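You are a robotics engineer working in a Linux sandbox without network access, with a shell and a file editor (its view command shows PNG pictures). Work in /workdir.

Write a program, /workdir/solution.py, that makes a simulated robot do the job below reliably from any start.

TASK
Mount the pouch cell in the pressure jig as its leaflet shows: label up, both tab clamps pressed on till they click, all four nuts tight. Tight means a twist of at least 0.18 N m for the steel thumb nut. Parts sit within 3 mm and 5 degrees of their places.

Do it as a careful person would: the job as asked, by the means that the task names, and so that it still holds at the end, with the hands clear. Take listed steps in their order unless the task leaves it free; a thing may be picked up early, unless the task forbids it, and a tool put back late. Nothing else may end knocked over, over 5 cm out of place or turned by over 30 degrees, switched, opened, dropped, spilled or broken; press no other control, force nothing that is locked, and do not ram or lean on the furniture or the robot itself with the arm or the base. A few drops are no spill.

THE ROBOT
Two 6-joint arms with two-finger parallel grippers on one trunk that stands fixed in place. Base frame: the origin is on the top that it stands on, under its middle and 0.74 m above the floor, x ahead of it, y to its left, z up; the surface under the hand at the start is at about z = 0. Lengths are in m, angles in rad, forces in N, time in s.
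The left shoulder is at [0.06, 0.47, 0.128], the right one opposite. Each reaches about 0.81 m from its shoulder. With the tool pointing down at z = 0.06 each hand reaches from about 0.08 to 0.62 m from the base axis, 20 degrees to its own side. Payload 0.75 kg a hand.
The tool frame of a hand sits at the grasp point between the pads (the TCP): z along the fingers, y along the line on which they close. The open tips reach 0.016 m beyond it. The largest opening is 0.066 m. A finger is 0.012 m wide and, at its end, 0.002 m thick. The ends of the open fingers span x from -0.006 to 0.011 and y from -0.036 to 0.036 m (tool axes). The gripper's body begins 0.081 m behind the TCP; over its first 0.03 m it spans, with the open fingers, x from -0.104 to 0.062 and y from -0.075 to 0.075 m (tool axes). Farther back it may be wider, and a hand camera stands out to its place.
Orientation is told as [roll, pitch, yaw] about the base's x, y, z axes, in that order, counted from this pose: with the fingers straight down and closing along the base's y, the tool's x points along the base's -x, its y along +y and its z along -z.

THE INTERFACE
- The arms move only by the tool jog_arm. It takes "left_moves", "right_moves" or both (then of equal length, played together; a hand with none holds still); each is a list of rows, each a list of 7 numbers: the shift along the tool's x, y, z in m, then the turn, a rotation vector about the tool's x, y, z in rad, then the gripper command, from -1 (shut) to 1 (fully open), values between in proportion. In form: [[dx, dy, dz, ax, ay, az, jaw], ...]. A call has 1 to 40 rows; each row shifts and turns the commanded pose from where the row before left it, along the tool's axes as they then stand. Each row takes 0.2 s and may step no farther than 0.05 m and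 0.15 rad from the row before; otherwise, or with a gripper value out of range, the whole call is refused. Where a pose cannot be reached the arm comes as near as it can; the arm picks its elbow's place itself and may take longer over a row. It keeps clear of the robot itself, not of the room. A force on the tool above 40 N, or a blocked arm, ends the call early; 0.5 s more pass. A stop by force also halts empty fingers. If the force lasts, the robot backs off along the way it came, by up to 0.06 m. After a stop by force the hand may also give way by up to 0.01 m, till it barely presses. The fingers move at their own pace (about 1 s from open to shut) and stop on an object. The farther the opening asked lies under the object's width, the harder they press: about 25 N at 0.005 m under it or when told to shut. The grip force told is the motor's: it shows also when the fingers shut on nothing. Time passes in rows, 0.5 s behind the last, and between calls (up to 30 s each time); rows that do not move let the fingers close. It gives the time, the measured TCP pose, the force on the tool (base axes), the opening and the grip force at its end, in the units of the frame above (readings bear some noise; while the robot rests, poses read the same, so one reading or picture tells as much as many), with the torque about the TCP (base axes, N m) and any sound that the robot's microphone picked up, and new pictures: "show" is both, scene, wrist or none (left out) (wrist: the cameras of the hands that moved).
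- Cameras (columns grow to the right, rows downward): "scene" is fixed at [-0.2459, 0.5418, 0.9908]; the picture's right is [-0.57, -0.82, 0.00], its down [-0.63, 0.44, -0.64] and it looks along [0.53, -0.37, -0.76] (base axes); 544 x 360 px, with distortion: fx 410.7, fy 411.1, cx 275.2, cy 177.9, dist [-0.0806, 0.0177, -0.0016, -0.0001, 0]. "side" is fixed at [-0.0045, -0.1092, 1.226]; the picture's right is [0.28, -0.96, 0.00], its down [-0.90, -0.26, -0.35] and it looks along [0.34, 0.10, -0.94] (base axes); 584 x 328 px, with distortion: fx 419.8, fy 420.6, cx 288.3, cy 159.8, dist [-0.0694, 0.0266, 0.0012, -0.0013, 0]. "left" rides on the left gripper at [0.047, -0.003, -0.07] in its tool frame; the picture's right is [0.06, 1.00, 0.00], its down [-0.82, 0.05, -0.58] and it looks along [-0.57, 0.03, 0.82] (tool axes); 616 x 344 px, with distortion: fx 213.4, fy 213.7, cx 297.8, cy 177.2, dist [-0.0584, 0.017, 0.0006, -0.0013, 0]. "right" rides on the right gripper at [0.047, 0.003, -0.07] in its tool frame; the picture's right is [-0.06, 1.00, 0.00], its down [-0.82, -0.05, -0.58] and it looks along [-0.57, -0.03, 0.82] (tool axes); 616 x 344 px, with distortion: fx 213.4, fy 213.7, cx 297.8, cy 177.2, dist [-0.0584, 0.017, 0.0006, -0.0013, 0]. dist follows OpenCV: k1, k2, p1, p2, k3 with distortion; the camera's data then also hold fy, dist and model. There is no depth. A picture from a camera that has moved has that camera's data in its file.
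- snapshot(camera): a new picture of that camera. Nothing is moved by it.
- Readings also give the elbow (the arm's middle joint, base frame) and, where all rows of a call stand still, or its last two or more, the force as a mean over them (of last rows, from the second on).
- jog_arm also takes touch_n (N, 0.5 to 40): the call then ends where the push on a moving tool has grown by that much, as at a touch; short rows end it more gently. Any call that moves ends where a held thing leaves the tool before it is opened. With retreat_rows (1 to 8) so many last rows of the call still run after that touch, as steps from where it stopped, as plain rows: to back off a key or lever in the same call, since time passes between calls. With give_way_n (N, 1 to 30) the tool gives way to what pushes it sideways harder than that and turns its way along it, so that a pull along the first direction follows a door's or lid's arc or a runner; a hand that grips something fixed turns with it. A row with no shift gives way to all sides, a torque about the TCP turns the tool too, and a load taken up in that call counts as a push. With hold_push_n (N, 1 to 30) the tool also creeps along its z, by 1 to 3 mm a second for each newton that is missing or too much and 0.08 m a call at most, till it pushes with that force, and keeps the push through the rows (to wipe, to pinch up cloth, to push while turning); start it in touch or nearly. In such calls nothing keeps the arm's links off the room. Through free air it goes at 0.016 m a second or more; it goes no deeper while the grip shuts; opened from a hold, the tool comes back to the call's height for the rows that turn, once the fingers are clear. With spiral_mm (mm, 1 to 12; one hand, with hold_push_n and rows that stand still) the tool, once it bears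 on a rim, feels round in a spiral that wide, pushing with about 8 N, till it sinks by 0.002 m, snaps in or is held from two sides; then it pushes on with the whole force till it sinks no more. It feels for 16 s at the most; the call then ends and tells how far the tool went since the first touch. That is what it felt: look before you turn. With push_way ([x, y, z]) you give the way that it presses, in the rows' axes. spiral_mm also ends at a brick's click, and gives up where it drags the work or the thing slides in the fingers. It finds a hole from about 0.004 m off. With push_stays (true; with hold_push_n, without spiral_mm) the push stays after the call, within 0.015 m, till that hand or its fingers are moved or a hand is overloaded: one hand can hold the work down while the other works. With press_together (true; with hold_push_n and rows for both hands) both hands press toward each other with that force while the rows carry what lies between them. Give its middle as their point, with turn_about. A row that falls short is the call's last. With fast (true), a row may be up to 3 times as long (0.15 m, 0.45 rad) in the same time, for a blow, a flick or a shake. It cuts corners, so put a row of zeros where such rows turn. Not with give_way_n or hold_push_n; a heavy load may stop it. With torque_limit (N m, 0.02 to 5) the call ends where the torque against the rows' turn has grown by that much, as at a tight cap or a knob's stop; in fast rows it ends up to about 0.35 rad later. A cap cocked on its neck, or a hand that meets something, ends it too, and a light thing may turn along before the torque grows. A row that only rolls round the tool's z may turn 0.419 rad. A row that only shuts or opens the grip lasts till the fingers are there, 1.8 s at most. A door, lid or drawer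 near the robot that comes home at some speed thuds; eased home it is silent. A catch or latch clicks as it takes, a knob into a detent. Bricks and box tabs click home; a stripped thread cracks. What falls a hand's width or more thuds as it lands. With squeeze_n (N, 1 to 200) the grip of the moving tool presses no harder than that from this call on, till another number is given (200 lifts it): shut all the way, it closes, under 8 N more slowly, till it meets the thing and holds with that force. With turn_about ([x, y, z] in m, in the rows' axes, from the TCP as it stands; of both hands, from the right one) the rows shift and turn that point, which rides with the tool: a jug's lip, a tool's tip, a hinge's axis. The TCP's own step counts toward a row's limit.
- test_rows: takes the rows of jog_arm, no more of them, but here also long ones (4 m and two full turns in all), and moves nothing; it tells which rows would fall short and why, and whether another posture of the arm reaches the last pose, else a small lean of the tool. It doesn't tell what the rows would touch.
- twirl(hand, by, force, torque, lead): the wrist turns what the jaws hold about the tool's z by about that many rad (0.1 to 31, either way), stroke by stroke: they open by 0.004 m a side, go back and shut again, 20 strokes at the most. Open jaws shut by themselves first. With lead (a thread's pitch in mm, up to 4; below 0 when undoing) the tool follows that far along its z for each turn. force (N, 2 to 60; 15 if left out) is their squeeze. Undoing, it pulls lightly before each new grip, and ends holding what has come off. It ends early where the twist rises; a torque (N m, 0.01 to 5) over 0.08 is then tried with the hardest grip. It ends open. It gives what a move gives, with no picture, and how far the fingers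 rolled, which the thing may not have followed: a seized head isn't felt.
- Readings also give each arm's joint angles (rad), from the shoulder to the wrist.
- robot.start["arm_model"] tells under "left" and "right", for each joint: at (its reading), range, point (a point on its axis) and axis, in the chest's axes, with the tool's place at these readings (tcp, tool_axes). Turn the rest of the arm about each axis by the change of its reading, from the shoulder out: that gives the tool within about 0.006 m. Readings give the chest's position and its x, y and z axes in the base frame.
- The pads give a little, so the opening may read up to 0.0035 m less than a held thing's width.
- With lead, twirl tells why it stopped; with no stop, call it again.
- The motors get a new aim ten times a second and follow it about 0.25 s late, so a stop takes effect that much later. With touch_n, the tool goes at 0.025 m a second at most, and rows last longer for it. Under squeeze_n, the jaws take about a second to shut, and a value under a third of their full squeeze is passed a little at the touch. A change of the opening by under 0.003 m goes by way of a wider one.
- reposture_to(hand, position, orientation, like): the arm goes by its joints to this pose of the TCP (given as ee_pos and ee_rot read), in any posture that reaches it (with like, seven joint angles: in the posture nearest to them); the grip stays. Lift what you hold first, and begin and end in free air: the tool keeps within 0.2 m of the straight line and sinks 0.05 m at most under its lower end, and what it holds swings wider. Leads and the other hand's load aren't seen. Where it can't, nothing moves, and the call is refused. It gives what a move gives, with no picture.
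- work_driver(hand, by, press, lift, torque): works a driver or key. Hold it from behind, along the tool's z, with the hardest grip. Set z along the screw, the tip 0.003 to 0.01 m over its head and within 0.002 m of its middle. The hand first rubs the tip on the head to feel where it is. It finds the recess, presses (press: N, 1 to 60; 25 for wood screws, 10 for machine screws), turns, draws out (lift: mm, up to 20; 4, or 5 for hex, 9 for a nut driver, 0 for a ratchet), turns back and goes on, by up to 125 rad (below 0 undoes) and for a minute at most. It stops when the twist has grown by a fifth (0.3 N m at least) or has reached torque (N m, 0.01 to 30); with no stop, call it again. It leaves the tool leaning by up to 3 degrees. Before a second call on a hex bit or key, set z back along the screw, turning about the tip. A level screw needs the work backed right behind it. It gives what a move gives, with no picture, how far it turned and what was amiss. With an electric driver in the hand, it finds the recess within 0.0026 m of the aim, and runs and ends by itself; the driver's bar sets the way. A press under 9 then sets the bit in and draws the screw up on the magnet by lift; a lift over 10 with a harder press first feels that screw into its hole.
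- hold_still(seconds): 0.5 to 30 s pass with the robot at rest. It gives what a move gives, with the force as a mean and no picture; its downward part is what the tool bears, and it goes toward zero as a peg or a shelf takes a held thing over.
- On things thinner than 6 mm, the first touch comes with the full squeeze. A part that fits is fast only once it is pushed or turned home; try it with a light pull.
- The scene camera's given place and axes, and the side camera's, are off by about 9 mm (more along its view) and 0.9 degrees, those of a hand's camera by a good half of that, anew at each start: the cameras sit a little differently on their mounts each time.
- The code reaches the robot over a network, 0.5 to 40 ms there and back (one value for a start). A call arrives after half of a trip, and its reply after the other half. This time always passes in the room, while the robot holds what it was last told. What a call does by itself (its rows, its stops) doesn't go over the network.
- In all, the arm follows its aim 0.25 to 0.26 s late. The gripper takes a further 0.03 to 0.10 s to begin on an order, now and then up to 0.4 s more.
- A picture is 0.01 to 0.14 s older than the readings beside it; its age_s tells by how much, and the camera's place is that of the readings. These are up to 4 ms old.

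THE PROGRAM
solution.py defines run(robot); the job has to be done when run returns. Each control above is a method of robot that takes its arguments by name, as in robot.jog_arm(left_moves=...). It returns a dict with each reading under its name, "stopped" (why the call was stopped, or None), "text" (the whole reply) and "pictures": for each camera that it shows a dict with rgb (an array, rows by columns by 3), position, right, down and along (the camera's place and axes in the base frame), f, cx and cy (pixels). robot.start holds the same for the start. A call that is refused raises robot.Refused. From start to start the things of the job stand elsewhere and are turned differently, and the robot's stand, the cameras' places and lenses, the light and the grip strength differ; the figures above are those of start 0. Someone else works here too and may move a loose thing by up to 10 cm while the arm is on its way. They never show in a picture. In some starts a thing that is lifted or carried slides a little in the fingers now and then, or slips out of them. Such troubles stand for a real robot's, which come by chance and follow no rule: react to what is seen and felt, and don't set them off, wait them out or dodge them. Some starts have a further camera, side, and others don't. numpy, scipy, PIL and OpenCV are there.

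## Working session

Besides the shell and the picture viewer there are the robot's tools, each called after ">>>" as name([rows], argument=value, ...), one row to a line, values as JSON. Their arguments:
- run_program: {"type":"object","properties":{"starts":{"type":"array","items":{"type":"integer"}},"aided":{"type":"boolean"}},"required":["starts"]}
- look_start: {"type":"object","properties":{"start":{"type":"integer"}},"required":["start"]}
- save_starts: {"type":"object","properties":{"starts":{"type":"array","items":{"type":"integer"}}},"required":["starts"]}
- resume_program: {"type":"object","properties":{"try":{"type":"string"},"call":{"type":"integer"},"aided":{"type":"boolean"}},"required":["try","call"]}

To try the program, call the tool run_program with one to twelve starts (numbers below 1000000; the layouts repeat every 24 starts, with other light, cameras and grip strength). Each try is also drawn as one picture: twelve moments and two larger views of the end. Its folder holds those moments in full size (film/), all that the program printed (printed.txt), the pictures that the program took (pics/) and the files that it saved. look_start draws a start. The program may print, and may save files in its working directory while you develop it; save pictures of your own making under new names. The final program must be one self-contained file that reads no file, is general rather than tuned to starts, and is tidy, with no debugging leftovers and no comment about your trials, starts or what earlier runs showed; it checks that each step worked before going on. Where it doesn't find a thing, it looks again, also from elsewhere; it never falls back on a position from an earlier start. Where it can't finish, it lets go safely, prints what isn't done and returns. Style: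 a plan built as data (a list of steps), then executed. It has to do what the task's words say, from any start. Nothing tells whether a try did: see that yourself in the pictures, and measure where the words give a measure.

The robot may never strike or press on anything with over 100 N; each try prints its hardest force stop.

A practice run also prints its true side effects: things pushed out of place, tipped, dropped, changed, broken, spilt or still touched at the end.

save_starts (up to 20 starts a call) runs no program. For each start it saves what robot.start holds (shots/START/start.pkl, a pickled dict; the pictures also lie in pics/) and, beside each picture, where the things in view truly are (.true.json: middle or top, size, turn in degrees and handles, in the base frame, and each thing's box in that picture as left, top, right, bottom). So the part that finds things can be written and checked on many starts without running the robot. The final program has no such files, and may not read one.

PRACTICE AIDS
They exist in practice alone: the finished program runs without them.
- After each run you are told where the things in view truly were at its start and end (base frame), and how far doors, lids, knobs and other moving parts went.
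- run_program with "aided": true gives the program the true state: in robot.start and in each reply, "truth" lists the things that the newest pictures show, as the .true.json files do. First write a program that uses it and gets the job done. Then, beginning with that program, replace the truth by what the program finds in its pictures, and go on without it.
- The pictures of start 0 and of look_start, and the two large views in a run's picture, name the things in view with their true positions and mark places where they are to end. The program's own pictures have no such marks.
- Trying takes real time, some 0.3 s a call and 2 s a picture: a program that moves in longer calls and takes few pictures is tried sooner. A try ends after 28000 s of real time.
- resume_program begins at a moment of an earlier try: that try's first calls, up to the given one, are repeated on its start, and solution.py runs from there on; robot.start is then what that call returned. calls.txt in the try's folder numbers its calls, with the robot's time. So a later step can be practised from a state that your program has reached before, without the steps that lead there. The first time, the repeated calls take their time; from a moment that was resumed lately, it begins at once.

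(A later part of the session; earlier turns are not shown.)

>>> run_program(starts=[108,109,110,111,112,113,114,115,116,117,118,119], aided=true)

```text
start 108: the program ran to its end; ended at 302 s after 155 calls; force stops 0; side effects: none; picture: runs/037_start108/film.png
truly, at the start (base frame, m): jig base middle [0.346, 0.228, 0.056], turned 8.0 degrees; silicone pad middle [0.131, 0.223, 0.004], turned 117.0 degrees; silicone pad middle [0.212, 0.427, 0.01], turned 5.0 degrees; pouch cell middle [0.122, 0.339, 0.005], turned 16.0 degrees; pressure plate middle [0.368, 0.393, 0.02], turned -108.0 degrees; black top plate middle [0.475, 0.12, 0.021], turned -90.0 degrees; blue spring middle [0.261, 0.351, 0.021], turned 144.0 degrees; blue spring middle [0.391, -0.012, 0.021], turned -24.0 degrees; blue spring middle [0.526, -0.07, 0.021], turned -37.0 degrees; blue spring middle [0.4, -0.076, 0.021], turned -117.0 degrees; black tab clamp middle [0.338, -0.074, 0.016], turned 47.0 degrees; red tab clamp middle [0.511, 0.381, 0.016], turned 64.0 degrees; steel thumb nut middle [0.153, 0.099, 0.007], turned 138.0 degrees; steel thumb nut middle [0.261, -0.068, 0.013], turned -125.0 degrees; steel thumb nut middle [0.438, 0.009, 0.013], turned -141.0 degrees; steel thumb nut middle [0.323, 0.101, 0.013], turned -100.0 degrees
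truly, at the end (base frame, m): jig base middle [0.346, 0.226, 0.056], turned 9.0 degrees; silicone pad middle [0.345, 0.231, 0.042], turned -164.0 degrees; silicone pad middle [0.212, 0.427, 0.01], turned 5.0 degrees; pouch cell middle [0.122, 0.339, 0.005], turned 16.0 degrees; pressure plate middle [0.368, 0.393, 0.02], turned -108.0 degrees; black top plate middle [0.475, 0.12, 0.021], turned -90.0 degrees; blue spring middle [0.261, 0.351, 0.021], turned 144.0 degrees; blue spring middle [0.391, -0.012, 0.021], turned -24.0 degrees; blue spring middle [0.526, -0.07, 0.021], turned -37.0 degrees; blue spring middle [0.4, -0.076, 0.021], turned -116.0 degrees; black tab clamp middle [0.339, -0.075, 0.016], turned 47.0 degrees; red tab clamp middle [0.512, 0.381, 0.016], turned 64.0 degrees; steel thumb nut middle [0.153, 0.099, 0.007], turned 138.0 degrees; steel thumb nut middle [0.261, -0.068, 0.013], turned -125.0 degrees; steel thumb nut middle [0.438, 0.009, 0.013], turned -141.0 degrees; steel thumb nut middle [0.323, 0.101, 0.013], turned -100.0 degrees
lay in the lower pad: INJECTED the held thing left the tool
lay in the lower pad: the silicone pad is no longer where it was
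lay in the lower pad: the fingers do not hold the silicone pad as they should
lay in the lower pad: the hand comes down on something
Not done: lay in the lower pad; lay in the cell, label up; press on the red clamp; press on the black clamp; lay in the upper pad; put on the pressure plate; put on spring 1; put on spring 2; put on spring 3; put on spring 4; put on the top plate

start 109: the program ran to its end; ended at 814 s after 488 calls; force stops 0; side effects: none; picture: runs/037_start109/film.png
truly, at the start (base frame, m): jig base middle [0.18, 0.203, 0.053], turned -34.0 degrees; silicone pad middle [0.242, 0.361, 0.01], turned -180.0 degrees; silicone pad middle [0.27, 0.44, 0.01], turned -90.0 degrees; pouch cell middle [0.438, 0.389, 0.011], turned -92.0 degrees; pressure plate middle [0.475, 0.28, 0.02], turned -90.0 degrees; black top plate middle [0.475, 0.12, 0.021], turned -90.0 degrees; blue spring middle [0.155, 0.064, 0.015], turned 52.0 degrees; blue spring middle [0.325, 0.315, 0.021], turned 157.0 degrees; blue spring middle [0.399, 0.135, 0.021], turned -178.0 degrees; blue spring middle [0.381, 0.051, 0.021], turned -98.0 degrees; black tab clamp middle [0.527, 0.003, 0.016], turned 103.0 degrees; red tab clamp middle [0.19, 0.478, 0.01], turned 55.0 degrees; steel thumb nut middle [0.483, -0.052, 0.013], turned 140.0 degrees; steel thumb nut middle [0.395, 0.326, 0.013], turned -160.0 degrees; steel thumb nut middle [0.308, -0.085, 0.011], turned -142.0 degrees; steel thumb nut middle [0.318, 0.134, 0.013], turned -81.0 degrees
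truly, at the end (base frame, m): jig base middle [0.179, 0.203, 0.053], turned -34.0 degrees; silicone pad middle [0.192, 0.222, 0.024], turned 146.0 degrees; silicone pad middle [0.192, 0.221, 0.041], turned 146.0 degrees; pouch cell middle [0.182, 0.207, 0.032], turned -34.0 degrees; pressure plate middle [0.192, 0.222, 0.059], turned 146.0 degrees; black top plate middle [0.19, 0.222, 0.098], turned -34.0 degrees; blue spring middle [0.132, 0.225, 0.066], turned 65.0 degrees; blue spring middle [0.216, 0.17, 0.07], turned 132.0 degrees; blue spring middle [0.249, 0.219, 0.071], turned 154.0 degrees; blue spring middle [0.166, 0.275, 0.067], turned -85.0 degrees; black tab clamp middle [0.141, 0.174, 0.036], turned -34.0 degrees; red tab clamp middle [0.168, 0.156, 0.038], turned -35.0 degrees; steel thumb nut middle [0.483, -0.052, 0.013], turned 140.0 degrees; steel thumb nut middle [0.395, 0.326, 0.013], turned -160.0 degrees; steel thumb nut middle [0.308, -0.086, 0.011], turned -142.0 degrees; steel thumb nut middle [0.318, 0.134, 0.013], turned -81.0 degrees
lay in the cell, label up: INJECTED the held thing left the tool
put on the top plate: INJECTED the held thing left the tool
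The cell is mounted.

start 110: the program ran to its end; ended at 1057 s after 660 calls; force stops 0; side effects: none; picture: runs/037_start110/film.png
truly, at the start (base frame, m): jig base middle [0.315, 0.244, 0.056], turned -92.0 degrees; silicone pad middle [0.158, 0.177, 0.004], turned -129.0 degrees; silicone pad middle [0.056, 0.298, 0.004], turned 47.0 degrees; pouch cell middle [0.269, 0.441, 0.011], turned -103.0 degrees; pressure plate middle [0.489, 0.357, 0.02], turned -71.0 degrees; black top plate middle [0.475, 0.12, 0.021], turned -90.0 degrees; blue spring middle [0.188, -0.002, 0.007], turned -93.0 degrees; blue spring middle [0.381, -0.036, 0.021], turned -81.0 degrees; blue spring middle [0.404, 0.023, 0.021], turned 35.0 degrees; blue spring middle [0.346, 0.121, 0.021], turned -3.0 degrees; black tab clamp middle [0.52, -0.091, 0.01], turned 153.0 degrees; red tab clamp middle [0.503, 0.467, 0.017], turned 17.0 degrees; steel thumb nut middle [0.524, -0.003, 0.013], turned 61.0 degrees; steel thumb nut middle [0.422, -0.065, 0.013], turned -116.0 degrees; steel thumb nut middle [0.311, 0.072, 0.013], turned 175.0 degrees; steel thumb nut middle [0.194, -0.07, 0.007], turned -69.0 degrees
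truly, at the end (base frame, m): jig base middle [0.315, 0.244, 0.056], turned -92.0 degrees; silicone pad middle [0.338, 0.243, 0.044], turned 88.0 degrees; silicone pad middle [0.338, 0.243, 0.026], turned 88.0 degrees; pouch cell middle [0.32, 0.244, 0.035], turned -92.0 degrees; pressure plate middle [0.337, 0.243, 0.061], turned -92.0 degrees; black top plate middle [0.338, 0.242, 0.101], turned -92.0 degrees; blue spring middle [0.369, 0.291, 0.071], turned -175.0 degrees; blue spring middle [0.365, 0.192, 0.071], turned -95.0 degrees; blue spring middle [0.305, 0.195, 0.071], turned 30.0 degrees; blue spring middle [0.309, 0.294, 0.071], turned 21.0 degrees; black tab clamp middle [0.269, 0.262, 0.041], turned -92.0 degrees; red tab clamp middle [0.268, 0.23, 0.041], turned -92.0 degrees; steel thumb nut middle [0.524, -0.003, 0.013], turned 61.0 degrees; steel thumb nut middle [0.422, -0.065, 0.013], turned -117.0 degrees; steel thumb nut middle [0.311, 0.072, 0.013], turned 175.0 degrees; steel thumb nut middle [0.194, -0.07, 0.007], turned -69.0 degrees
press on the black clamp: the black tab clamp is no longer where it was
lay in the upper pad: INJECTED the held thing left the tool
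put on the pressure plate: INJECTED the held thing left the tool
put on the top plate: INJECTED the held thing left the tool
The cell is mounted.

start 111: the program ran to its end; ended at 307 s after 161 calls; force stops 0; side effects: none; picture: runs/037_start111/film.png
truly, at the start (base frame, m): jig base middle [0.297, 0.21, 0.056], turned -90.0 degrees; silicone pad middle [0.306, 0.056, 0.01], turned -91.0 degrees; silicone pad middle [0.529, 0.379, 0.01], turned -95.0 degrees; pouch cell middle [0.379, 0.395, 0.011], turned -90.0 degrees; pressure plate middle [0.436, 0.271, 0.02], turned 95.0 degrees; black top plate middle [0.475, 0.12, 0.021], turned -90.0 degrees; blue spring middle [0.196, 0.364, 0.015], turned 179.0 degrees; blue spring middle [0.175, 0.261, 0.015], turned 32.0 degrees; blue spring middle [0.351, -0.055, 0.021], turned 128.0 degrees; blue spring middle [0.106, 0.149, 0.015], turned 111.0 degrees; black tab clamp middle [0.294, -0.101, 0.014], turned -156.0 degrees; red tab clamp middle [0.404, 0.475, 0.016], turned 48.0 degrees; steel thumb nut middle [0.23, -0.042, 0.013], turned -153.0 degrees; steel thumb nut middle [0.469, 0.028, 0.013], turned 111.0 degrees; steel thumb nut middle [0.467, -0.043, 0.013], turned -64.0 degrees; steel thumb nut middle [0.159, 0.036, 0.007], turned -176.0 degrees
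truly, at the end (base frame, m): jig base middle [0.301, 0.213, 0.056], turned -89.0 degrees; silicone pad middle [0.343, 0.214, 0.042], turned -89.0 degrees; silicone pad middle [0.529, 0.379, 0.01], turned -95.0 degrees; pouch cell middle [0.379, 0.395, 0.011], turned -90.0 degrees; pressure plate middle [0.436, 0.271, 0.02], turned 95.0 degrees; black top plate middle [0.475, 0.12, 0.021], turned -90.0 degrees; blue spring middle [0.196, 0.364, 0.015], turned 179.0 degrees; blue spring middle [0.175, 0.261, 0.015], turned 32.0 degrees; blue spring middle [0.351, -0.055, 0.021], turned 128.0 degrees; blue spring middle [0.106, 0.149, 0.015], turned 111.0 degrees; black tab clamp middle [0.294, -0.101, 0.014], turned -156.0 degrees; red tab clamp middle [0.405, 0.475, 0.016], turned 48.0 degrees; steel thumb nut middle [0.23, -0.042, 0.013], turned -153.0 degrees; steel thumb nut middle [0.469, 0.028, 0.013], turned 111.0 degrees; steel thumb nut middle [0.467, -0.043, 0.013], turned -64.0 degrees; steel thumb nut middle [0.159, 0.036, 0.007], turned -176.0 degrees
lay in the lower pad: INJECTED the held thing left the tool
lay in the lower pad: the hand comes down on something
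lay in the lower pad: the hand comes down on something
lay in the lower pad: the fingers do not hold the silicone pad as they should
Not done: lay in the lower pad; lay in the cell, label up; press on the red clamp; press on the black clamp; lay in the upper pad; put on the pressure plate; put on spring 1; put on spring 2; put on spring 3; put on spring 4; put on the top plate

start 112: the program ran to its end; ended at 2273 s after 1437 calls; force stops 0; side effects: none; picture: runs/037_start112/film.png
truly, at the start (base frame, m): jig base middle [0.297, 0.21, 0.056], turned -90.0 degrees; silicone pad middle [0.142, 0.209, 0.004], turned 24.0 degrees; silicone pad middle [0.147, 0.291, 0.004], turned 87.0 degrees; pouch cell middle [0.379, 0.395, 0.011], turned -90.0 degrees; pressure plate middle [0.477, 0.289, 0.02], turned -18.0 degrees; black top plate middle [0.494, 0.142, 0.021], turned -7.0 degrees; blue spring middle [0.215, 0.035, 0.021], turned -87.0 degrees; blue spring middle [0.435, -0.024, 0.021], turned -131.0 degrees; blue spring middle [0.483, -0.095, 0.007], turned -179.0 degrees; blue spring middle [0.114, 0.072, 0.015], turned -34.0 degrees; black tab clamp middle [0.44, -0.083, 0.012], turned 161.0 degrees; red tab clamp middle [0.278, 0.378, 0.016], turned 132.0 degrees; steel thumb nut middle [0.277, 0.053, 0.013], turned 25.0 degrees; steel thumb nut middle [0.076, -0.053, 0.007], turned -158.0 degrees; steel thumb nut middle [0.114, 0.127, 0.007], turned 172.0 degrees; steel thumb nut middle [0.548, 0.004, 0.01], turned -64.0 degrees
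truly, at the end (base frame, m): jig base middle [0.298, 0.21, 0.056], turned -90.0 degrees; silicone pad middle [0.32, 0.211, 0.044], turned 90.0 degrees; silicone pad middle [0.32, 0.21, 0.026], turned 90.0 degrees; pouch cell middle [0.303, 0.209, 0.035], turned -90.0 degrees; pressure plate middle [0.32, 0.211, 0.061], turned -90.0 degrees; black top plate middle [0.494, 0.142, 0.021], turned -7.0 degrees; blue spring middle [0.29, 0.26, 0.071], turned -67.0 degrees; blue spring middle [0.35, 0.16, 0.071], turned -146.0 degrees; blue spring middle [0.29, 0.16, 0.071], turned -138.0 degrees; blue spring middle [0.456, 0.109, 0.021], turned 68.0 degrees; black tab clamp middle [0.252, 0.226, 0.041], turned -90.0 degrees; red tab clamp middle [0.252, 0.194, 0.041], turned -90.0 degrees; steel thumb nut middle [0.277, 0.053, 0.013], turned 25.0 degrees; steel thumb nut middle [0.076, -0.053, 0.007], turned -158.0 degrees; steel thumb nut middle [0.114, 0.127, 0.007], turned 172.0 degrees; steel thumb nut middle [0.548, 0.005, 0.01], turned -64.0 degrees
press on the black clamp: no loose black tab clamp is in sight
press on the black clamp: no loose black tab clamp is in sight
lay in the upper pad: INJECTED the held thing left the tool
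put on spring 2: INJECTED the held thing left the tool
put on spring 4: no loose spring is in sight
put on spring 4: no loose spring is in sight
put on spring 4: no loose spring is in sight
put on spring 4: no loose spring is in sight
Not done: put on spring 4; put on the top plate; screw on nut 1

start 113: the program ran to its end; ended at 605 s after 383 calls; force stops 0; side effects: none; picture: runs/037_start113/film.png
truly, at the start (base frame, m): jig base middle [0.285, 0.234, 0.056], turned -79.0 degrees; silicone pad middle [0.19, 0.37, 0.008], turned -20.0 degrees; silicone pad middle [0.227, 0.463, 0.01], turned 114.0 degrees; pouch cell middle [0.379, 0.395, 0.011], turned -90.0 degrees; pressure plate middle [0.475, 0.28, 0.02], turned -90.0 degrees; black top plate middle [0.452, 0.119, 0.021], turned -148.0 degrees; blue spring middle [0.332, 0.342, 0.021], turned 165.0 degrees; blue spring middle [0.36, -0.095, 0.007], turned -180.0 degrees; blue spring middle [0.434, -0.047, 0.021], turned -149.0 degrees; blue spring middle [0.191, 0.062, 0.015], turned -65.0 degrees; black tab clamp middle [0.324, -0.093, 0.01], turned -77.0 degrees; red tab clamp middle [0.285, 0.346, 0.016], turned 43.0 degrees; steel thumb nut middle [0.312, 0.105, 0.013], turned 32.0 degrees; steel thumb nut middle [0.323, 0.052, 0.013], turned 46.0 degrees; steel thumb nut middle [0.408, 0.004, 0.013], turned -16.0 degrees; steel thumb nut middle [0.201, 0.118, 0.008], turned -102.0 degrees
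truly, at the end (base frame, m): jig base middle [0.285, 0.234, 0.056], turned -79.0 degrees; silicone pad middle [0.308, 0.239, 0.026], turned -79.0 degrees; silicone pad middle [0.308, 0.238, 0.044], turned 101.0 degrees; pouch cell middle [0.29, 0.234, 0.035], turned -79.0 degrees; pressure plate middle [0.335, 0.245, 0.086], turned -76.0 degrees; black top plate middle [0.452, 0.119, 0.021], turned -148.0 degrees; blue spring middle [0.332, 0.342, 0.021], turned 165.0 degrees; blue spring middle [0.36, -0.095, 0.007], turned 180.0 degrees; blue spring middle [0.434, -0.047, 0.021], turned -149.0 degrees; blue spring middle [0.191, 0.062, 0.015], turned -65.0 degrees; black tab clamp middle [0.237, 0.24, 0.041], turned -78.0 degrees; red tab clamp middle [0.243, 0.209, 0.041], turned -78.0 degrees; steel thumb nut middle [0.312, 0.105, 0.013], turned 32.0 degrees; steel thumb nut middle [0.323, 0.052, 0.013], turned 46.0 degrees; steel thumb nut middle [0.408, 0.004, 0.013], turned -16.0 degrees; steel thumb nut middle [0.201, 0.118, 0.008], turned -102.0 degrees
put on the pressure plate: INJECTED the held thing left the tool
put on the pressure plate: there is no way to grip the pressure plate
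put on the pressure plate: there is no way to grip the pressure plate
put on the pressure plate: there is no way to grip the pressure plate
Not done: put on the pressure plate; put on spring 1; put on spring 2; put on spring 3; put on spring 4; put on the top plate; screw on nut 1

start 114: the program ran to its end; ended at 378 s after 185 calls; force stops 0; side effects: none; picture: runs/037_start114/film.png
truly, at the start (base frame, m): jig base middle [0.298, 0.21, 0.056], turned -90.0 degrees; silicone pad middle [0.188, 0.411, 0.007], turned -91.0 degrees; silicone pad middle [0.267, 0.451, 0.01], turned -2.0 degrees; pouch cell middle [0.348, 0.366, 0.011], turned 13.0 degrees; pressure plate middle [0.495, 0.35, 0.02], turned -111.0 degrees; black top plate middle [0.475, 0.074, 0.021], turned 102.0 degrees; blue spring middle [0.136, 0.068, 0.015], turned -131.0 degrees; blue spring middle [0.191, -0.073, 0.015], turned -123.0 degrees; blue spring middle [0.183, 0.112, 0.015], turned 142.0 degrees; blue spring middle [0.391, 0.105, 0.021], turned 121.0 degrees; black tab clamp middle [0.263, 0.117, 0.016], turned -37.0 degrees; red tab clamp middle [0.195, 0.297, 0.01], turned 177.0 degrees; steel thumb nut middle [0.193, 0.346, 0.007], turned 71.0 degrees; steel thumb nut middle [0.377, -0.06, 0.013], turned -81.0 degrees; steel thumb nut middle [0.289, 0.054, 0.013], turned -109.0 degrees; steel thumb nut middle [0.244, -0.065, 0.013], turned -135.0 degrees
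truly, at the end (base frame, m): jig base middle [0.299, 0.212, 0.056], turned -90.0 degrees; silicone pad middle [0.339, 0.213, 0.041], turned -90.0 degrees; silicone pad middle [0.267, 0.451, 0.01], turned -2.0 degrees; pouch cell middle [0.348, 0.366, 0.011], turned 13.0 degrees; pressure plate middle [0.495, 0.35, 0.02], turned -111.0 degrees; black top plate middle [0.475, 0.074, 0.021], turned 102.0 degrees; blue spring middle [0.136, 0.068, 0.015], turned -131.0 degrees; blue spring middle [0.191, -0.073, 0.015], turned -123.0 degrees; blue spring middle [0.183, 0.112, 0.015], turned 142.0 degrees; blue spring middle [0.391, 0.105, 0.021], turned 121.0 degrees; black tab clamp middle [0.263, 0.117, 0.016], turned -37.0 degrees; red tab clamp middle [0.195, 0.297, 0.01], turned 177.0 degrees; steel thumb nut middle [0.193, 0.346, 0.007], turned 71.0 degrees; steel thumb nut middle [0.377, -0.06, 0.013], turned -81.0 degrees; steel thumb nut middle [0.289, 0.054, 0.013], turned -109.0 degrees; steel thumb nut middle [0.244, -0.065, 0.013], turned -135.0 degrees
lay in the lower pad: INJECTED the held thing left the tool
lay in the lower pad: the arm did not get through: stopped in row 4 (left hand): the held thing left the tool; the commanded pose is now the measured one
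lay in the lower pad: the fingers have not closed on the silicone pad as they should
lay in the lower pad: the hand comes down on something
Not done: lay in the lower pad; lay in the cell, label up; press on the red clamp; press on the black clamp; lay in the upper pad; put on the pressure plate; put on spring 1; put on spring 2; put on spring 3; put on spring 4; put on the top plate

start 115: the program ran to its end; ended at 1299 s after 798 calls; force stops 0; side effects: none; picture: runs/037_start115/film.png
truly, at the start (base frame, m): jig base middle [0.303, 0.207, 0.056], turned 87.0 degrees; silicone pad middle [0.46, 0.348, 0.01], turned 78.0 degrees; silicone pad middle [0.418, 0.462, 0.01], turned 91.0 degrees; pouch cell middle [0.349, 0.377, 0.011], turned -179.0 degrees; pressure plate middle [0.469, 0.238, 0.02], turned -178.0 degrees; black top plate middle [0.475, 0.12, 0.021], turned -90.0 degrees; blue spring middle [0.167, 0.255, 0.015], turned -152.0 degrees; blue spring middle [0.31, 0.05, 0.021], turned 179.0 degrees; blue spring middle [0.306, 0.298, 0.021], turned -130.0 degrees; blue spring middle [0.403, 0.018, 0.021], turned 92.0 degrees; black tab clamp middle [0.53, -0.042, 0.016], turned -2.0 degrees; red tab clamp middle [0.156, 0.379, 0.01], turned 75.0 degrees; steel thumb nut middle [0.195, 0.298, 0.007], turned -86.0 degrees; steel thumb nut middle [0.143, 0.134, 0.007], turned 63.0 degrees; steel thumb nut middle [0.321, 0.095, 0.013], turned -114.0 degrees; steel thumb nut middle [0.428, -0.058, 0.013], turned 88.0 degrees
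truly, at the end (base frame, m): jig base middle [0.306, 0.206, 0.056], turned 87.0 degrees; silicone pad middle [0.283, 0.207, 0.026], turned 86.0 degrees; silicone pad middle [0.284, 0.207, 0.044], turned -93.0 degrees; pouch cell middle [0.302, 0.206, 0.035], turned 87.0 degrees; pressure plate middle [0.284, 0.207, 0.061], turned 87.0 degrees; black top plate middle [0.284, 0.207, 0.101], turned -93.0 degrees; blue spring middle [0.256, 0.259, 0.071], turned -159.0 degrees; blue spring middle [0.317, 0.255, 0.071], turned -172.0 degrees; blue spring middle [0.311, 0.155, 0.071], turned -71.0 degrees; blue spring middle [0.251, 0.158, 0.071], turned 90.0 degrees; black tab clamp middle [0.351, 0.187, 0.041], turned 87.0 degrees; red tab clamp middle [0.353, 0.219, 0.041], turned 86.0 degrees; steel thumb nut middle [0.195, 0.298, 0.007], turned -86.0 degrees; steel thumb nut middle [0.143, 0.134, 0.007], turned 63.0 degrees; steel thumb nut middle [0.321, 0.095, 0.013], turned -114.0 degrees; steel thumb nut middle [0.428, -0.058, 0.013], turned 88.0 degrees
lay in the cell, label up: INJECTED the held thing left the tool
lay in the cell, label up: the pouch cell has slid too far in the fingers
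press on the red clamp: the arm did not get through: out of reach
press on the red clamp: INJECTED the held thing left the tool
press on the black clamp: the black tab clamp is no longer where it was
press on the black clamp: the hand comes down on something
put on the pressure plate: INJECTED the held thing left the tool
put on spring 3: the spring is no longer where it was
put on the top plate: the top plate does not go all the way down
The cell is mounted.

start 116: the program ran to its end; ended at 899 s after 485 calls; force stops 0; side effects: none; picture: runs/037_start116/film.png
truly, at the start (base frame, m): jig base middle [0.149, 0.184, 0.053], turned 7.0 degrees; silicone pad middle [0.251, 0.334, 0.01], turned 84.0 degrees; silicone pad middle [0.213, 0.441, 0.01], turned 133.0 degrees; pouch cell middle [0.331, 0.462, 0.011], turned -84.0 degrees; pressure plate middle [0.475, 0.28, 0.02], turned -90.0 degrees; black top plate middle [0.475, 0.12, 0.021], turned -90.0 degrees; blue spring middle [0.226, 0.036, 0.021], turned -131.0 degrees; blue spring middle [0.452, -0.045, 0.021], turned 174.0 degrees; blue spring middle [0.554, -0.083, 0.015], turned -71.0 degrees; blue spring middle [0.339, -0.093, 0.015], turned 48.0 degrees; black tab clamp middle [0.397, 0.072, 0.016], turned 172.0 degrees; red tab clamp middle [0.386, 0.209, 0.016], turned 174.0 degrees; steel thumb nut middle [0.043, 0.084, 0.007], turned -29.0 degrees; steel thumb nut middle [0.279, -0.04, 0.013], turned -87.0 degrees; steel thumb nut middle [0.364, 0.317, 0.013], turned 3.0 degrees; steel thumb nut middle [0.549, -0.034, 0.008], turned 66.0 degrees
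truly, at the end (base frame, m): jig base middle [0.15, 0.185, 0.053], turned 7.0 degrees; silicone pad middle [0.148, 0.206, 0.041], turned 7.0 degrees; silicone pad middle [0.149, 0.206, 0.023], turned -173.0 degrees; pouch cell middle [0.15, 0.189, 0.032], turned 7.0 degrees; pressure plate middle [0.134, 0.225, 0.077], turned -173.0 degrees; black top plate middle [0.475, 0.12, 0.021], turned -90.0 degrees; blue spring middle [0.226, 0.036, 0.021], turned -131.0 degrees; blue spring middle [0.452, -0.045, 0.021], turned 174.0 degrees; blue spring middle [0.554, -0.083, 0.015], turned -71.0 degrees; blue spring middle [0.339, -0.093, 0.015], turned 48.0 degrees; black tab clamp middle [0.14, 0.137, 0.038], turned 8.0 degrees; red tab clamp middle [0.172, 0.141, 0.039], turned 7.0 degrees; steel thumb nut middle [0.043, 0.084, 0.007], turned -29.0 degrees; steel thumb nut middle [0.279, -0.04, 0.013], turned -87.0 degrees; steel thumb nut middle [0.364, 0.317, 0.013], turned 3.0 degrees; steel thumb nut middle [0.549, -0.034, 0.008], turned 66.0 degrees
lay in the lower pad: INJECTED the held thing left the tool
lay in the lower pad: the hand comes down on something
lay in the lower pad: the fingers have not closed on the silicone pad as they should
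press on the black clamp: the fingers do not get down round the black tab clamp
put on the pressure plate: INJECTED the held thing left the tool
put on the pressure plate: there is no way to grip the pressure plate
put on the pressure plate: there is no way to grip the pressure plate
put on the pressure plate: there is no way to grip the pressure plate
Not done: put on the pressure plate; put on spring 1; put on spring 2; put on spring 3; put on spring 4; put on the top plate

start 117: the program ran to its end; ended at 854 s after 540 calls; force stops 0; side effects: none; picture: runs/037_start117/film.png
truly, at the start (base frame, m): jig base middle [0.201, 0.203, 0.053], turned -12.0 degrees; silicone pad middle [0.4, 0.475, 0.01], turned 96.0 degrees; silicone pad middle [0.245, 0.339, 0.01], turned 119.0 degrees; pouch cell middle [0.379, 0.395, 0.011], turned -90.0 degrees; pressure plate middle [0.43, 0.282, 0.02], turned 74.0 degrees; black top plate middle [0.495, 0.095, 0.021], turned 1.0 degrees; blue spring middle [0.194, -0.011, 0.007], turned 100.0 degrees; blue spring middle [0.389, 0.068, 0.021], turned 101.0 degrees; blue spring middle [0.359, 0.106, 0.021], turned 144.0 degrees; blue spring middle [0.332, -0.036, 0.021], turned -158.0 degrees; black tab clamp middle [0.548, -0.062, 0.014], turned 0.0 degrees; red tab clamp middle [0.525, 0.474, 0.016], turned 81.0 degrees; steel thumb nut middle [0.53, 0.0, 0.013], turned 95.0 degrees; steel thumb nut middle [0.126, 0.074, 0.007], turned 98.0 degrees; steel thumb nut middle [0.429, -0.009, 0.013], turned -144.0 degrees; steel thumb nut middle [0.43, -0.057, 0.013], turned 176.0 degrees
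truly, at the end (base frame, m): jig base middle [0.201, 0.203, 0.053], turned -12.0 degrees; silicone pad middle [0.206, 0.224, 0.024], turned -12.0 degrees; silicone pad middle [0.206, 0.225, 0.042], turned 168.0 degrees; pouch cell middle [0.202, 0.207, 0.033], turned -12.0 degrees; pressure plate middle [0.204, 0.225, 0.059], turned -12.0 degrees; black top plate middle [0.202, 0.225, 0.099], turned -12.0 degrees; blue spring middle [0.162, 0.264, 0.066], turned -118.0 degrees; blue spring middle [0.26, 0.245, 0.072], turned 103.0 degrees; blue spring middle [0.247, 0.185, 0.071], turned 145.0 degrees; blue spring middle [0.149, 0.206, 0.066], turned -127.0 degrees; black tab clamp middle [0.177, 0.161, 0.037], turned -13.0 degrees; red tab clamp middle [0.208, 0.155, 0.039], turned -12.0 degrees; steel thumb nut middle [0.53, 0.0, 0.013], turned 95.0 degrees; steel thumb nut middle [0.126, 0.074, 0.007], turned 98.0 degrees; steel thumb nut middle [0.429, -0.009, 0.013], turned -143.0 degrees; steel thumb nut middle [0.43, -0.057, 0.013], turned 176.0 degrees
lay in the upper pad: INJECTED the held thing left the tool
put on the top plate: INJECTED the held thing left the tool
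The cell is mounted.

start 118: the program ran to its end; ended at 859 s after 474 calls; force stops 2, the hardest at 48 N; side effects: none; picture: runs/037_start118/film.png
truly, at the start (base frame, m): jig base middle [0.211, 0.185, 0.054], turned 97.0 degrees; silicone pad middle [0.27, 0.35, 0.01], turned -90.0 degrees; silicone pad middle [0.179, 0.345, 0.007], turned 126.0 degrees; pouch cell middle [0.206, 0.441, 0.011], turned 58.0 degrees; pressure plate middle [0.475, 0.28, 0.02], turned -90.0 degrees; black top plate middle [0.475, 0.12, 0.021], turned -90.0 degrees; blue spring middle [0.377, -0.095, 0.007], turned 0.0 degrees; blue spring middle [0.25, -0.05, 0.021], turned 75.0 degrees; blue spring middle [0.192, -0.075, 0.015], turned -149.0 degrees; blue spring middle [0.334, -0.05, 0.021], turned 97.0 degrees; black tab clamp middle [0.139, 0.015, 0.01], turned 92.0 degrees; red tab clamp middle [0.4, 0.35, 0.016], turned -90.0 degrees; steel thumb nut middle [0.549, -0.077, 0.01], turned -128.0 degrees; steel thumb nut middle [0.399, 0.124, 0.013], turned -43.0 degrees; steel thumb nut middle [0.425, -0.047, 0.013], turned 167.0 degrees; steel thumb nut middle [0.494, -0.065, 0.013], turned -12.0 degrees
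truly, at the end (base frame, m): jig base middle [0.214, 0.183, 0.054], turned 96.0 degrees; silicone pad middle [0.192, 0.178, 0.039], turned -89.0 degrees; silicone pad middle [0.208, 0.182, 0.039], turned 95.0 degrees; pouch cell middle [0.206, 0.18, 0.058], turned 95.0 degrees; pressure plate middle [0.476, 0.28, 0.02], turned -90.0 degrees; black top plate middle [0.476, 0.12, 0.021], turned -90.0 degrees; blue spring middle [0.377, -0.095, 0.007], turned 0.0 degrees; blue spring middle [0.251, -0.05, 0.021], turned 75.0 degrees; blue spring middle [0.192, -0.075, 0.015], turned -149.0 degrees; blue spring middle [0.335, -0.05, 0.021], turned 97.0 degrees; black tab clamp middle [0.139, 0.015, 0.01], turned 92.0 degrees; steel thumb nut middle [0.55, -0.078, 0.01], turned -127.0 degrees; steel thumb nut middle [0.4, 0.124, 0.013], turned -43.0 degrees; steel thumb nut middle [0.426, -0.047, 0.013], turned 167.0 degrees; steel thumb nut middle [0.495, -0.065, 0.013], turned -12.0 degrees; grey t-shirt middle [0.37, -0.468, 0.03], its own corners (two of the hem, then the upper outer ends) [[0.424, -0.538, 0.005], [0.407, -0.556, 0.006], [0.341, -0.51, 0.005], [0.358, -0.532, 0.005]], the middle of its top edge [0.337, -0.41, 0.032], 14% lying open
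lay in the lower pad: INJECTED the held thing left the tool
lay in the lower pad: the hand comes down on something
lay in the lower pad: the hand comes down on something
lay in the cell, label up: the arm did not get through: stopped in row 5 (left hand): the force on the tool passed its limit at 48 N (the readings are from after the stop); the commanded pose is now the measured one
lay in the cell, label up: the arm did not get through: stopped in row 11 (left hand): the held thing left the tool; the commanded pose is now the measured one
lay in the cell, label up: the arm did not get through: stopped in row 8 (left hand): the held thing left the tool; the commanded pose is now the measured one
lay in the cell, label up: the arm did not get through: stopped in row 6 (left hand): the force on the tool passed its limit at 46 N (the readings are from after the stop); the commanded pose is now the measured one
Not done: lay in the cell, label up; press on the red clamp; press on the black clamp; lay in the upper pad; put on the pressure plate; put on spring 1; put on spring 2; put on spring 3; put on spring 4; put on the top plate

start 119: the program ran to its end; ended at 1029 s after 634 calls; force stops 0; side effects: none; picture: runs/037_start119/film.png
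truly, at the start (base frame, m): jig base middle [0.297, 0.21, 0.056], turned -90.0 degrees; silicone pad middle [0.402, 0.407, 0.01], turned 77.0 degrees; silicone pad middle [0.207, 0.438, 0.01], turned -160.0 degrees; pouch cell middle [0.288, 0.444, 0.011], turned -177.0 degrees; pressure plate middle [0.475, 0.28, 0.02], turned -90.0 degrees; black top plate middle [0.322, -0.032, 0.021], turned -177.0 degrees; blue spring middle [0.109, -0.064, 0.015], turned 174.0 degrees; blue spring middle [0.227, 0.309, 0.021], turned 93.0 degrees; blue spring middle [0.344, 0.116, 0.021], turned -1.0 degrees; blue spring middle [0.168, 0.147, 0.015], turned -13.0 degrees; black tab clamp middle [0.329, 0.068, 0.016], turned 99.0 degrees; red tab clamp middle [0.568, 0.179, 0.01], turned -9.0 degrees; steel thumb nut middle [0.171, 0.248, 0.007], turned 74.0 degrees; steel thumb nut middle [0.425, 0.008, 0.013], turned -88.0 degrees; steel thumb nut middle [0.352, 0.307, 0.013], turned -45.0 degrees; steel thumb nut middle [0.216, 0.102, 0.013], turned -39.0 degrees
truly, at the end (base frame, m): jig base middle [0.298, 0.21, 0.056], turned -90.0 degrees; silicone pad middle [0.321, 0.21, 0.044], turned 90.0 degrees; silicone pad middle [0.32, 0.209, 0.026], turned 90.0 degrees; pouch cell middle [0.302, 0.21, 0.035], turned -90.0 degrees; pressure plate middle [0.321, 0.209, 0.061], turned 90.0 degrees; black top plate middle [0.32, 0.21, 0.101], turned -90.0 degrees; blue spring middle [0.29, 0.259, 0.071], turned 111.0 degrees; blue spring middle [0.35, 0.259, 0.071], turned -115.0 degrees; black tab clamp middle [0.252, 0.226, 0.041], turned -90.0 degrees; red tab clamp middle [0.252, 0.194, 0.041], turned -90.0 degrees; steel thumb nut middle [0.171, 0.248, 0.007],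 turned 74.0 degrees; steel thumb nut middle [0.425, 0.008, 0.013], turned -88.0 degrees; steel thumb nut middle [0.358, 0.376, 0.013], turned -43.0 degrees; steel thumb nut middle [0.216, 0.102, 0.013], turned -39.0 degrees; grey t-shirt middle [0.37, -0.468, 0.03], its own corners (two of the hem, then the upper outer ends) [[0.424, -0.538, 0.005], [0.407, -0.556, 0.006], [0.341, -0.51, 0.005], [0.358, -0.532, 0.005]], the middle of its top edge [0.337, -0.41, 0.032], 14% lying open; jig kit board middle [0.375, 0.21, 0.01], turned -90.0 degrees
lay in the cell, label up: INJECTED the held thing left the tool
put on the pressure plate: INJECTED the held thing left the tool
put on spring 4: INJECTED the held thing left the tool
The cell is mounted.
```

```bash
cd /workdir && ls && wc -l src/* && ./st 037 | cut -c1-220 | head -120
```

```text
build.py
dev
lg
mont.py
pics
runs
shots
solution.py
src
src_old1
src_old2
src_old3
src_old4
src_old5
st
start0
v
   173 src/10_geometry.py
   175 src/20_shapes.py
   173 src/25_parts.py
   134 src/30_camera.py
   158 src/40_fit.py
   261 src/45_search.py
   231 src/50_plan.py
   153 src/60_arm.py
   278 src/70_job.py
   374 src/80_mount.py
    68 src/90_run.py
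  2178 total
## 037_start108 == lay in the lower pad [43] 70.8 04:02
   HEARD [thud] [60]
 lay in the lower pad INJECTED the held thing left the tool [61] [lay_in, bring, bring, sight, drop]
 lay in the lower pad the silicone pad is no longer where it was [90] [lay_in, bring, take, confirm]
 lay in the lower pad the fingers do not hold the silicone pad as they should [120] [lay_in, bring, take, check_hold]
 lay in the lower pad the hand comes down on something [142] [lay_in, bring, take, settle]
## 037_start109 == ALL DONE [487] 812.5 04:24
   HEARD [thud] [88]
 lay in the cell, label up INJECTED the held thing left the tool [89] [lay_in, bring, bring, sight, drop]
 put on the top plate INJECTED the held thing left the tool [441] [thread_on, bring, bring, sight, drop]
## 037_start110 == ALL DONE [659] 1055.6 04:25
 press on the black clamp the black tab clamp is no longer where it was [197] [clip_on, bring, take, confirm]
 lay in the upper pad INJECTED the held thing left the tool [276] [lay_in, bring, bring, sight, drop]
 put on the pressure plate INJECTED the held thing left the tool [362] [thread_on, bring, bring, sight, drop]
 put on the top plate INJECTED the held thing left the tool [615] [thread_on, bring, bring, sight, drop]
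## 037_start111 == lay in the lower pad [43] 72.2 04:03
 lay in the lower pad INJECTED the held thing left the tool [62] [lay_in, bring, bring, sight, drop]
 lay in the lower pad the hand comes down on something [92] [lay_in, bring, take, settle]
 lay in the lower pad the hand comes down on something [116] [lay_in, bring, take, settle]
 lay in the lower pad the fingers do not hold the silicone pad as they should [151] [lay_in, bring, take, check_hold]
## 037_start112 == put on spring 4 [890] 1457.0 04:36
 press on the black clamp no loose black tab clamp is in sight [253] [clip_on, bring, find]
 press on the black clamp no loose black tab clamp is in sight [388] [clip_on, bring, find]
   HEARD [thud] [583]
 lay in the upper pad INJECTED the held thing left the tool [584] [lay_in, bring, bring, sight, drop]
 put on spring 2 INJECTED the held thing left the tool [725] [thread_on, bring, bring, sight, drop]
 put on spring 4 no loose spring is in sight [1017] [thread_on, bring, find]
## 037_start113 == put on the pressure plate [297] 442.3 04:13
 put on the pressure plate INJECTED the held thing left the tool [318] [thread_on, bring, bring, sight, drop]
 put on the pressure plate there is no way to grip the pressure plate [342] [thread_on, bring, bring, fetch]
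 put on the pressure plate there is no way to grip the pressure plate [357] [thread_on, bring, bring, fetch]
 put on the pressure plate there is no way to grip the pressure plate [372] [thread_on, bring, bring, fetch]
## 037_start114 == lay in the lower pad [43] 70.8 04:05
 lay in the lower pad INJECTED the held thing left the tool [86] [lay_in, bring, bring, sight, drop]
 lay in the lower pad the held thing left the tool [123] [lay_in, bring, take, glide]
 lay in the lower pad the fingers have not closed on the silicone pad as they should [150] [lay_in, bring, take]
 lay in the lower pad the hand comes down on something [172] [lay_in, bring, take, settle]
## 037_start115 == ALL DONE [797] 1297.5 04:32
   HEARD [thud] [89]
 lay in the cell, label up INJECTED the held thing left the tool [90] [lay_in, bring, bring, sight, drop]
 lay in the cell, label up the pouch cell has slid too far in the fingers [129] [lay_in, bring, bring, insist_on_hold]
 press on the red clamp out of reach [176] [clip_on, bring, take, travel, swing]
 press on the red clamp INJECTED the held thing left the tool [228] [clip_on, bring, bring, sight, drop]
 press on the black clamp the black tab clamp is no longer where it was [304] [clip_on, bring, take, confirm]
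## 037_start116 == put on the pressure plate [401] 677.5 04:21
 lay in the lower pad INJECTED the held thing left the tool [83] [lay_in, bring, bring, sight, drop]
 lay in the lower pad the hand comes down on something [113] [lay_in, bring, take, settle]
 lay in the lower pad the fingers have not closed on the silicone pad as they should [140] [lay_in, bring, take]
 press on the black clamp the fingers do not get down round the black tab clamp [334] [clip_on, bring, take]
 put on the pressure plate INJECTED the held thing left the tool [421] [thread_on, bring, bring, sight, drop]
 put on the pressure plate there is no way to grip the pressure plate [445] [thread_on, bring, bring, fetch]
## 037_start117 == ALL DONE [539] 850.1 04:23
 lay in the upper pad INJECTED the held thing left the tool [231] [lay_in, bring, bring, sight, drop]
 put on the top plate INJECTED the held thing left the tool [494] [thread_on, bring, bring, sight, drop]
## 037_start118 == lay in the cell, label up [181] 315.4 04:13
   HEARD [thud] [81]
 lay in the lower pad INJECTED the held thing left the tool [82] [lay_in, bring, bring, sight, drop]
 lay in the lower pad the hand comes down on something [112] [lay_in, bring, take, settle]
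 lay in the lower pad the hand comes down on something [136] [lay_in, bring, take, settle]
 lay in the cell, label up the force on the tool passed its limit at 48 N  [245] [lay_in, see_home, press_down, push]
 lay in the cell, label up the held thing left the tool [322] [lay_in, bring, set_down, travel, swing]
## 037_start119 == ALL DONE [633] 1026.8 04:28
 lay in the cell, label up INJECTED the held thing left the tool [110] [lay_in, bring, bring, sight, drop]
   HEARD [pop] [244]
 put on the pressure plate INJECTED the held thing left the tool [333] [thread_on, bring, bring, sight, drop]
 put on spring 4 INJECTED the held thing left the tool [498] [thread_on, bring, bring, sight, drop]
```

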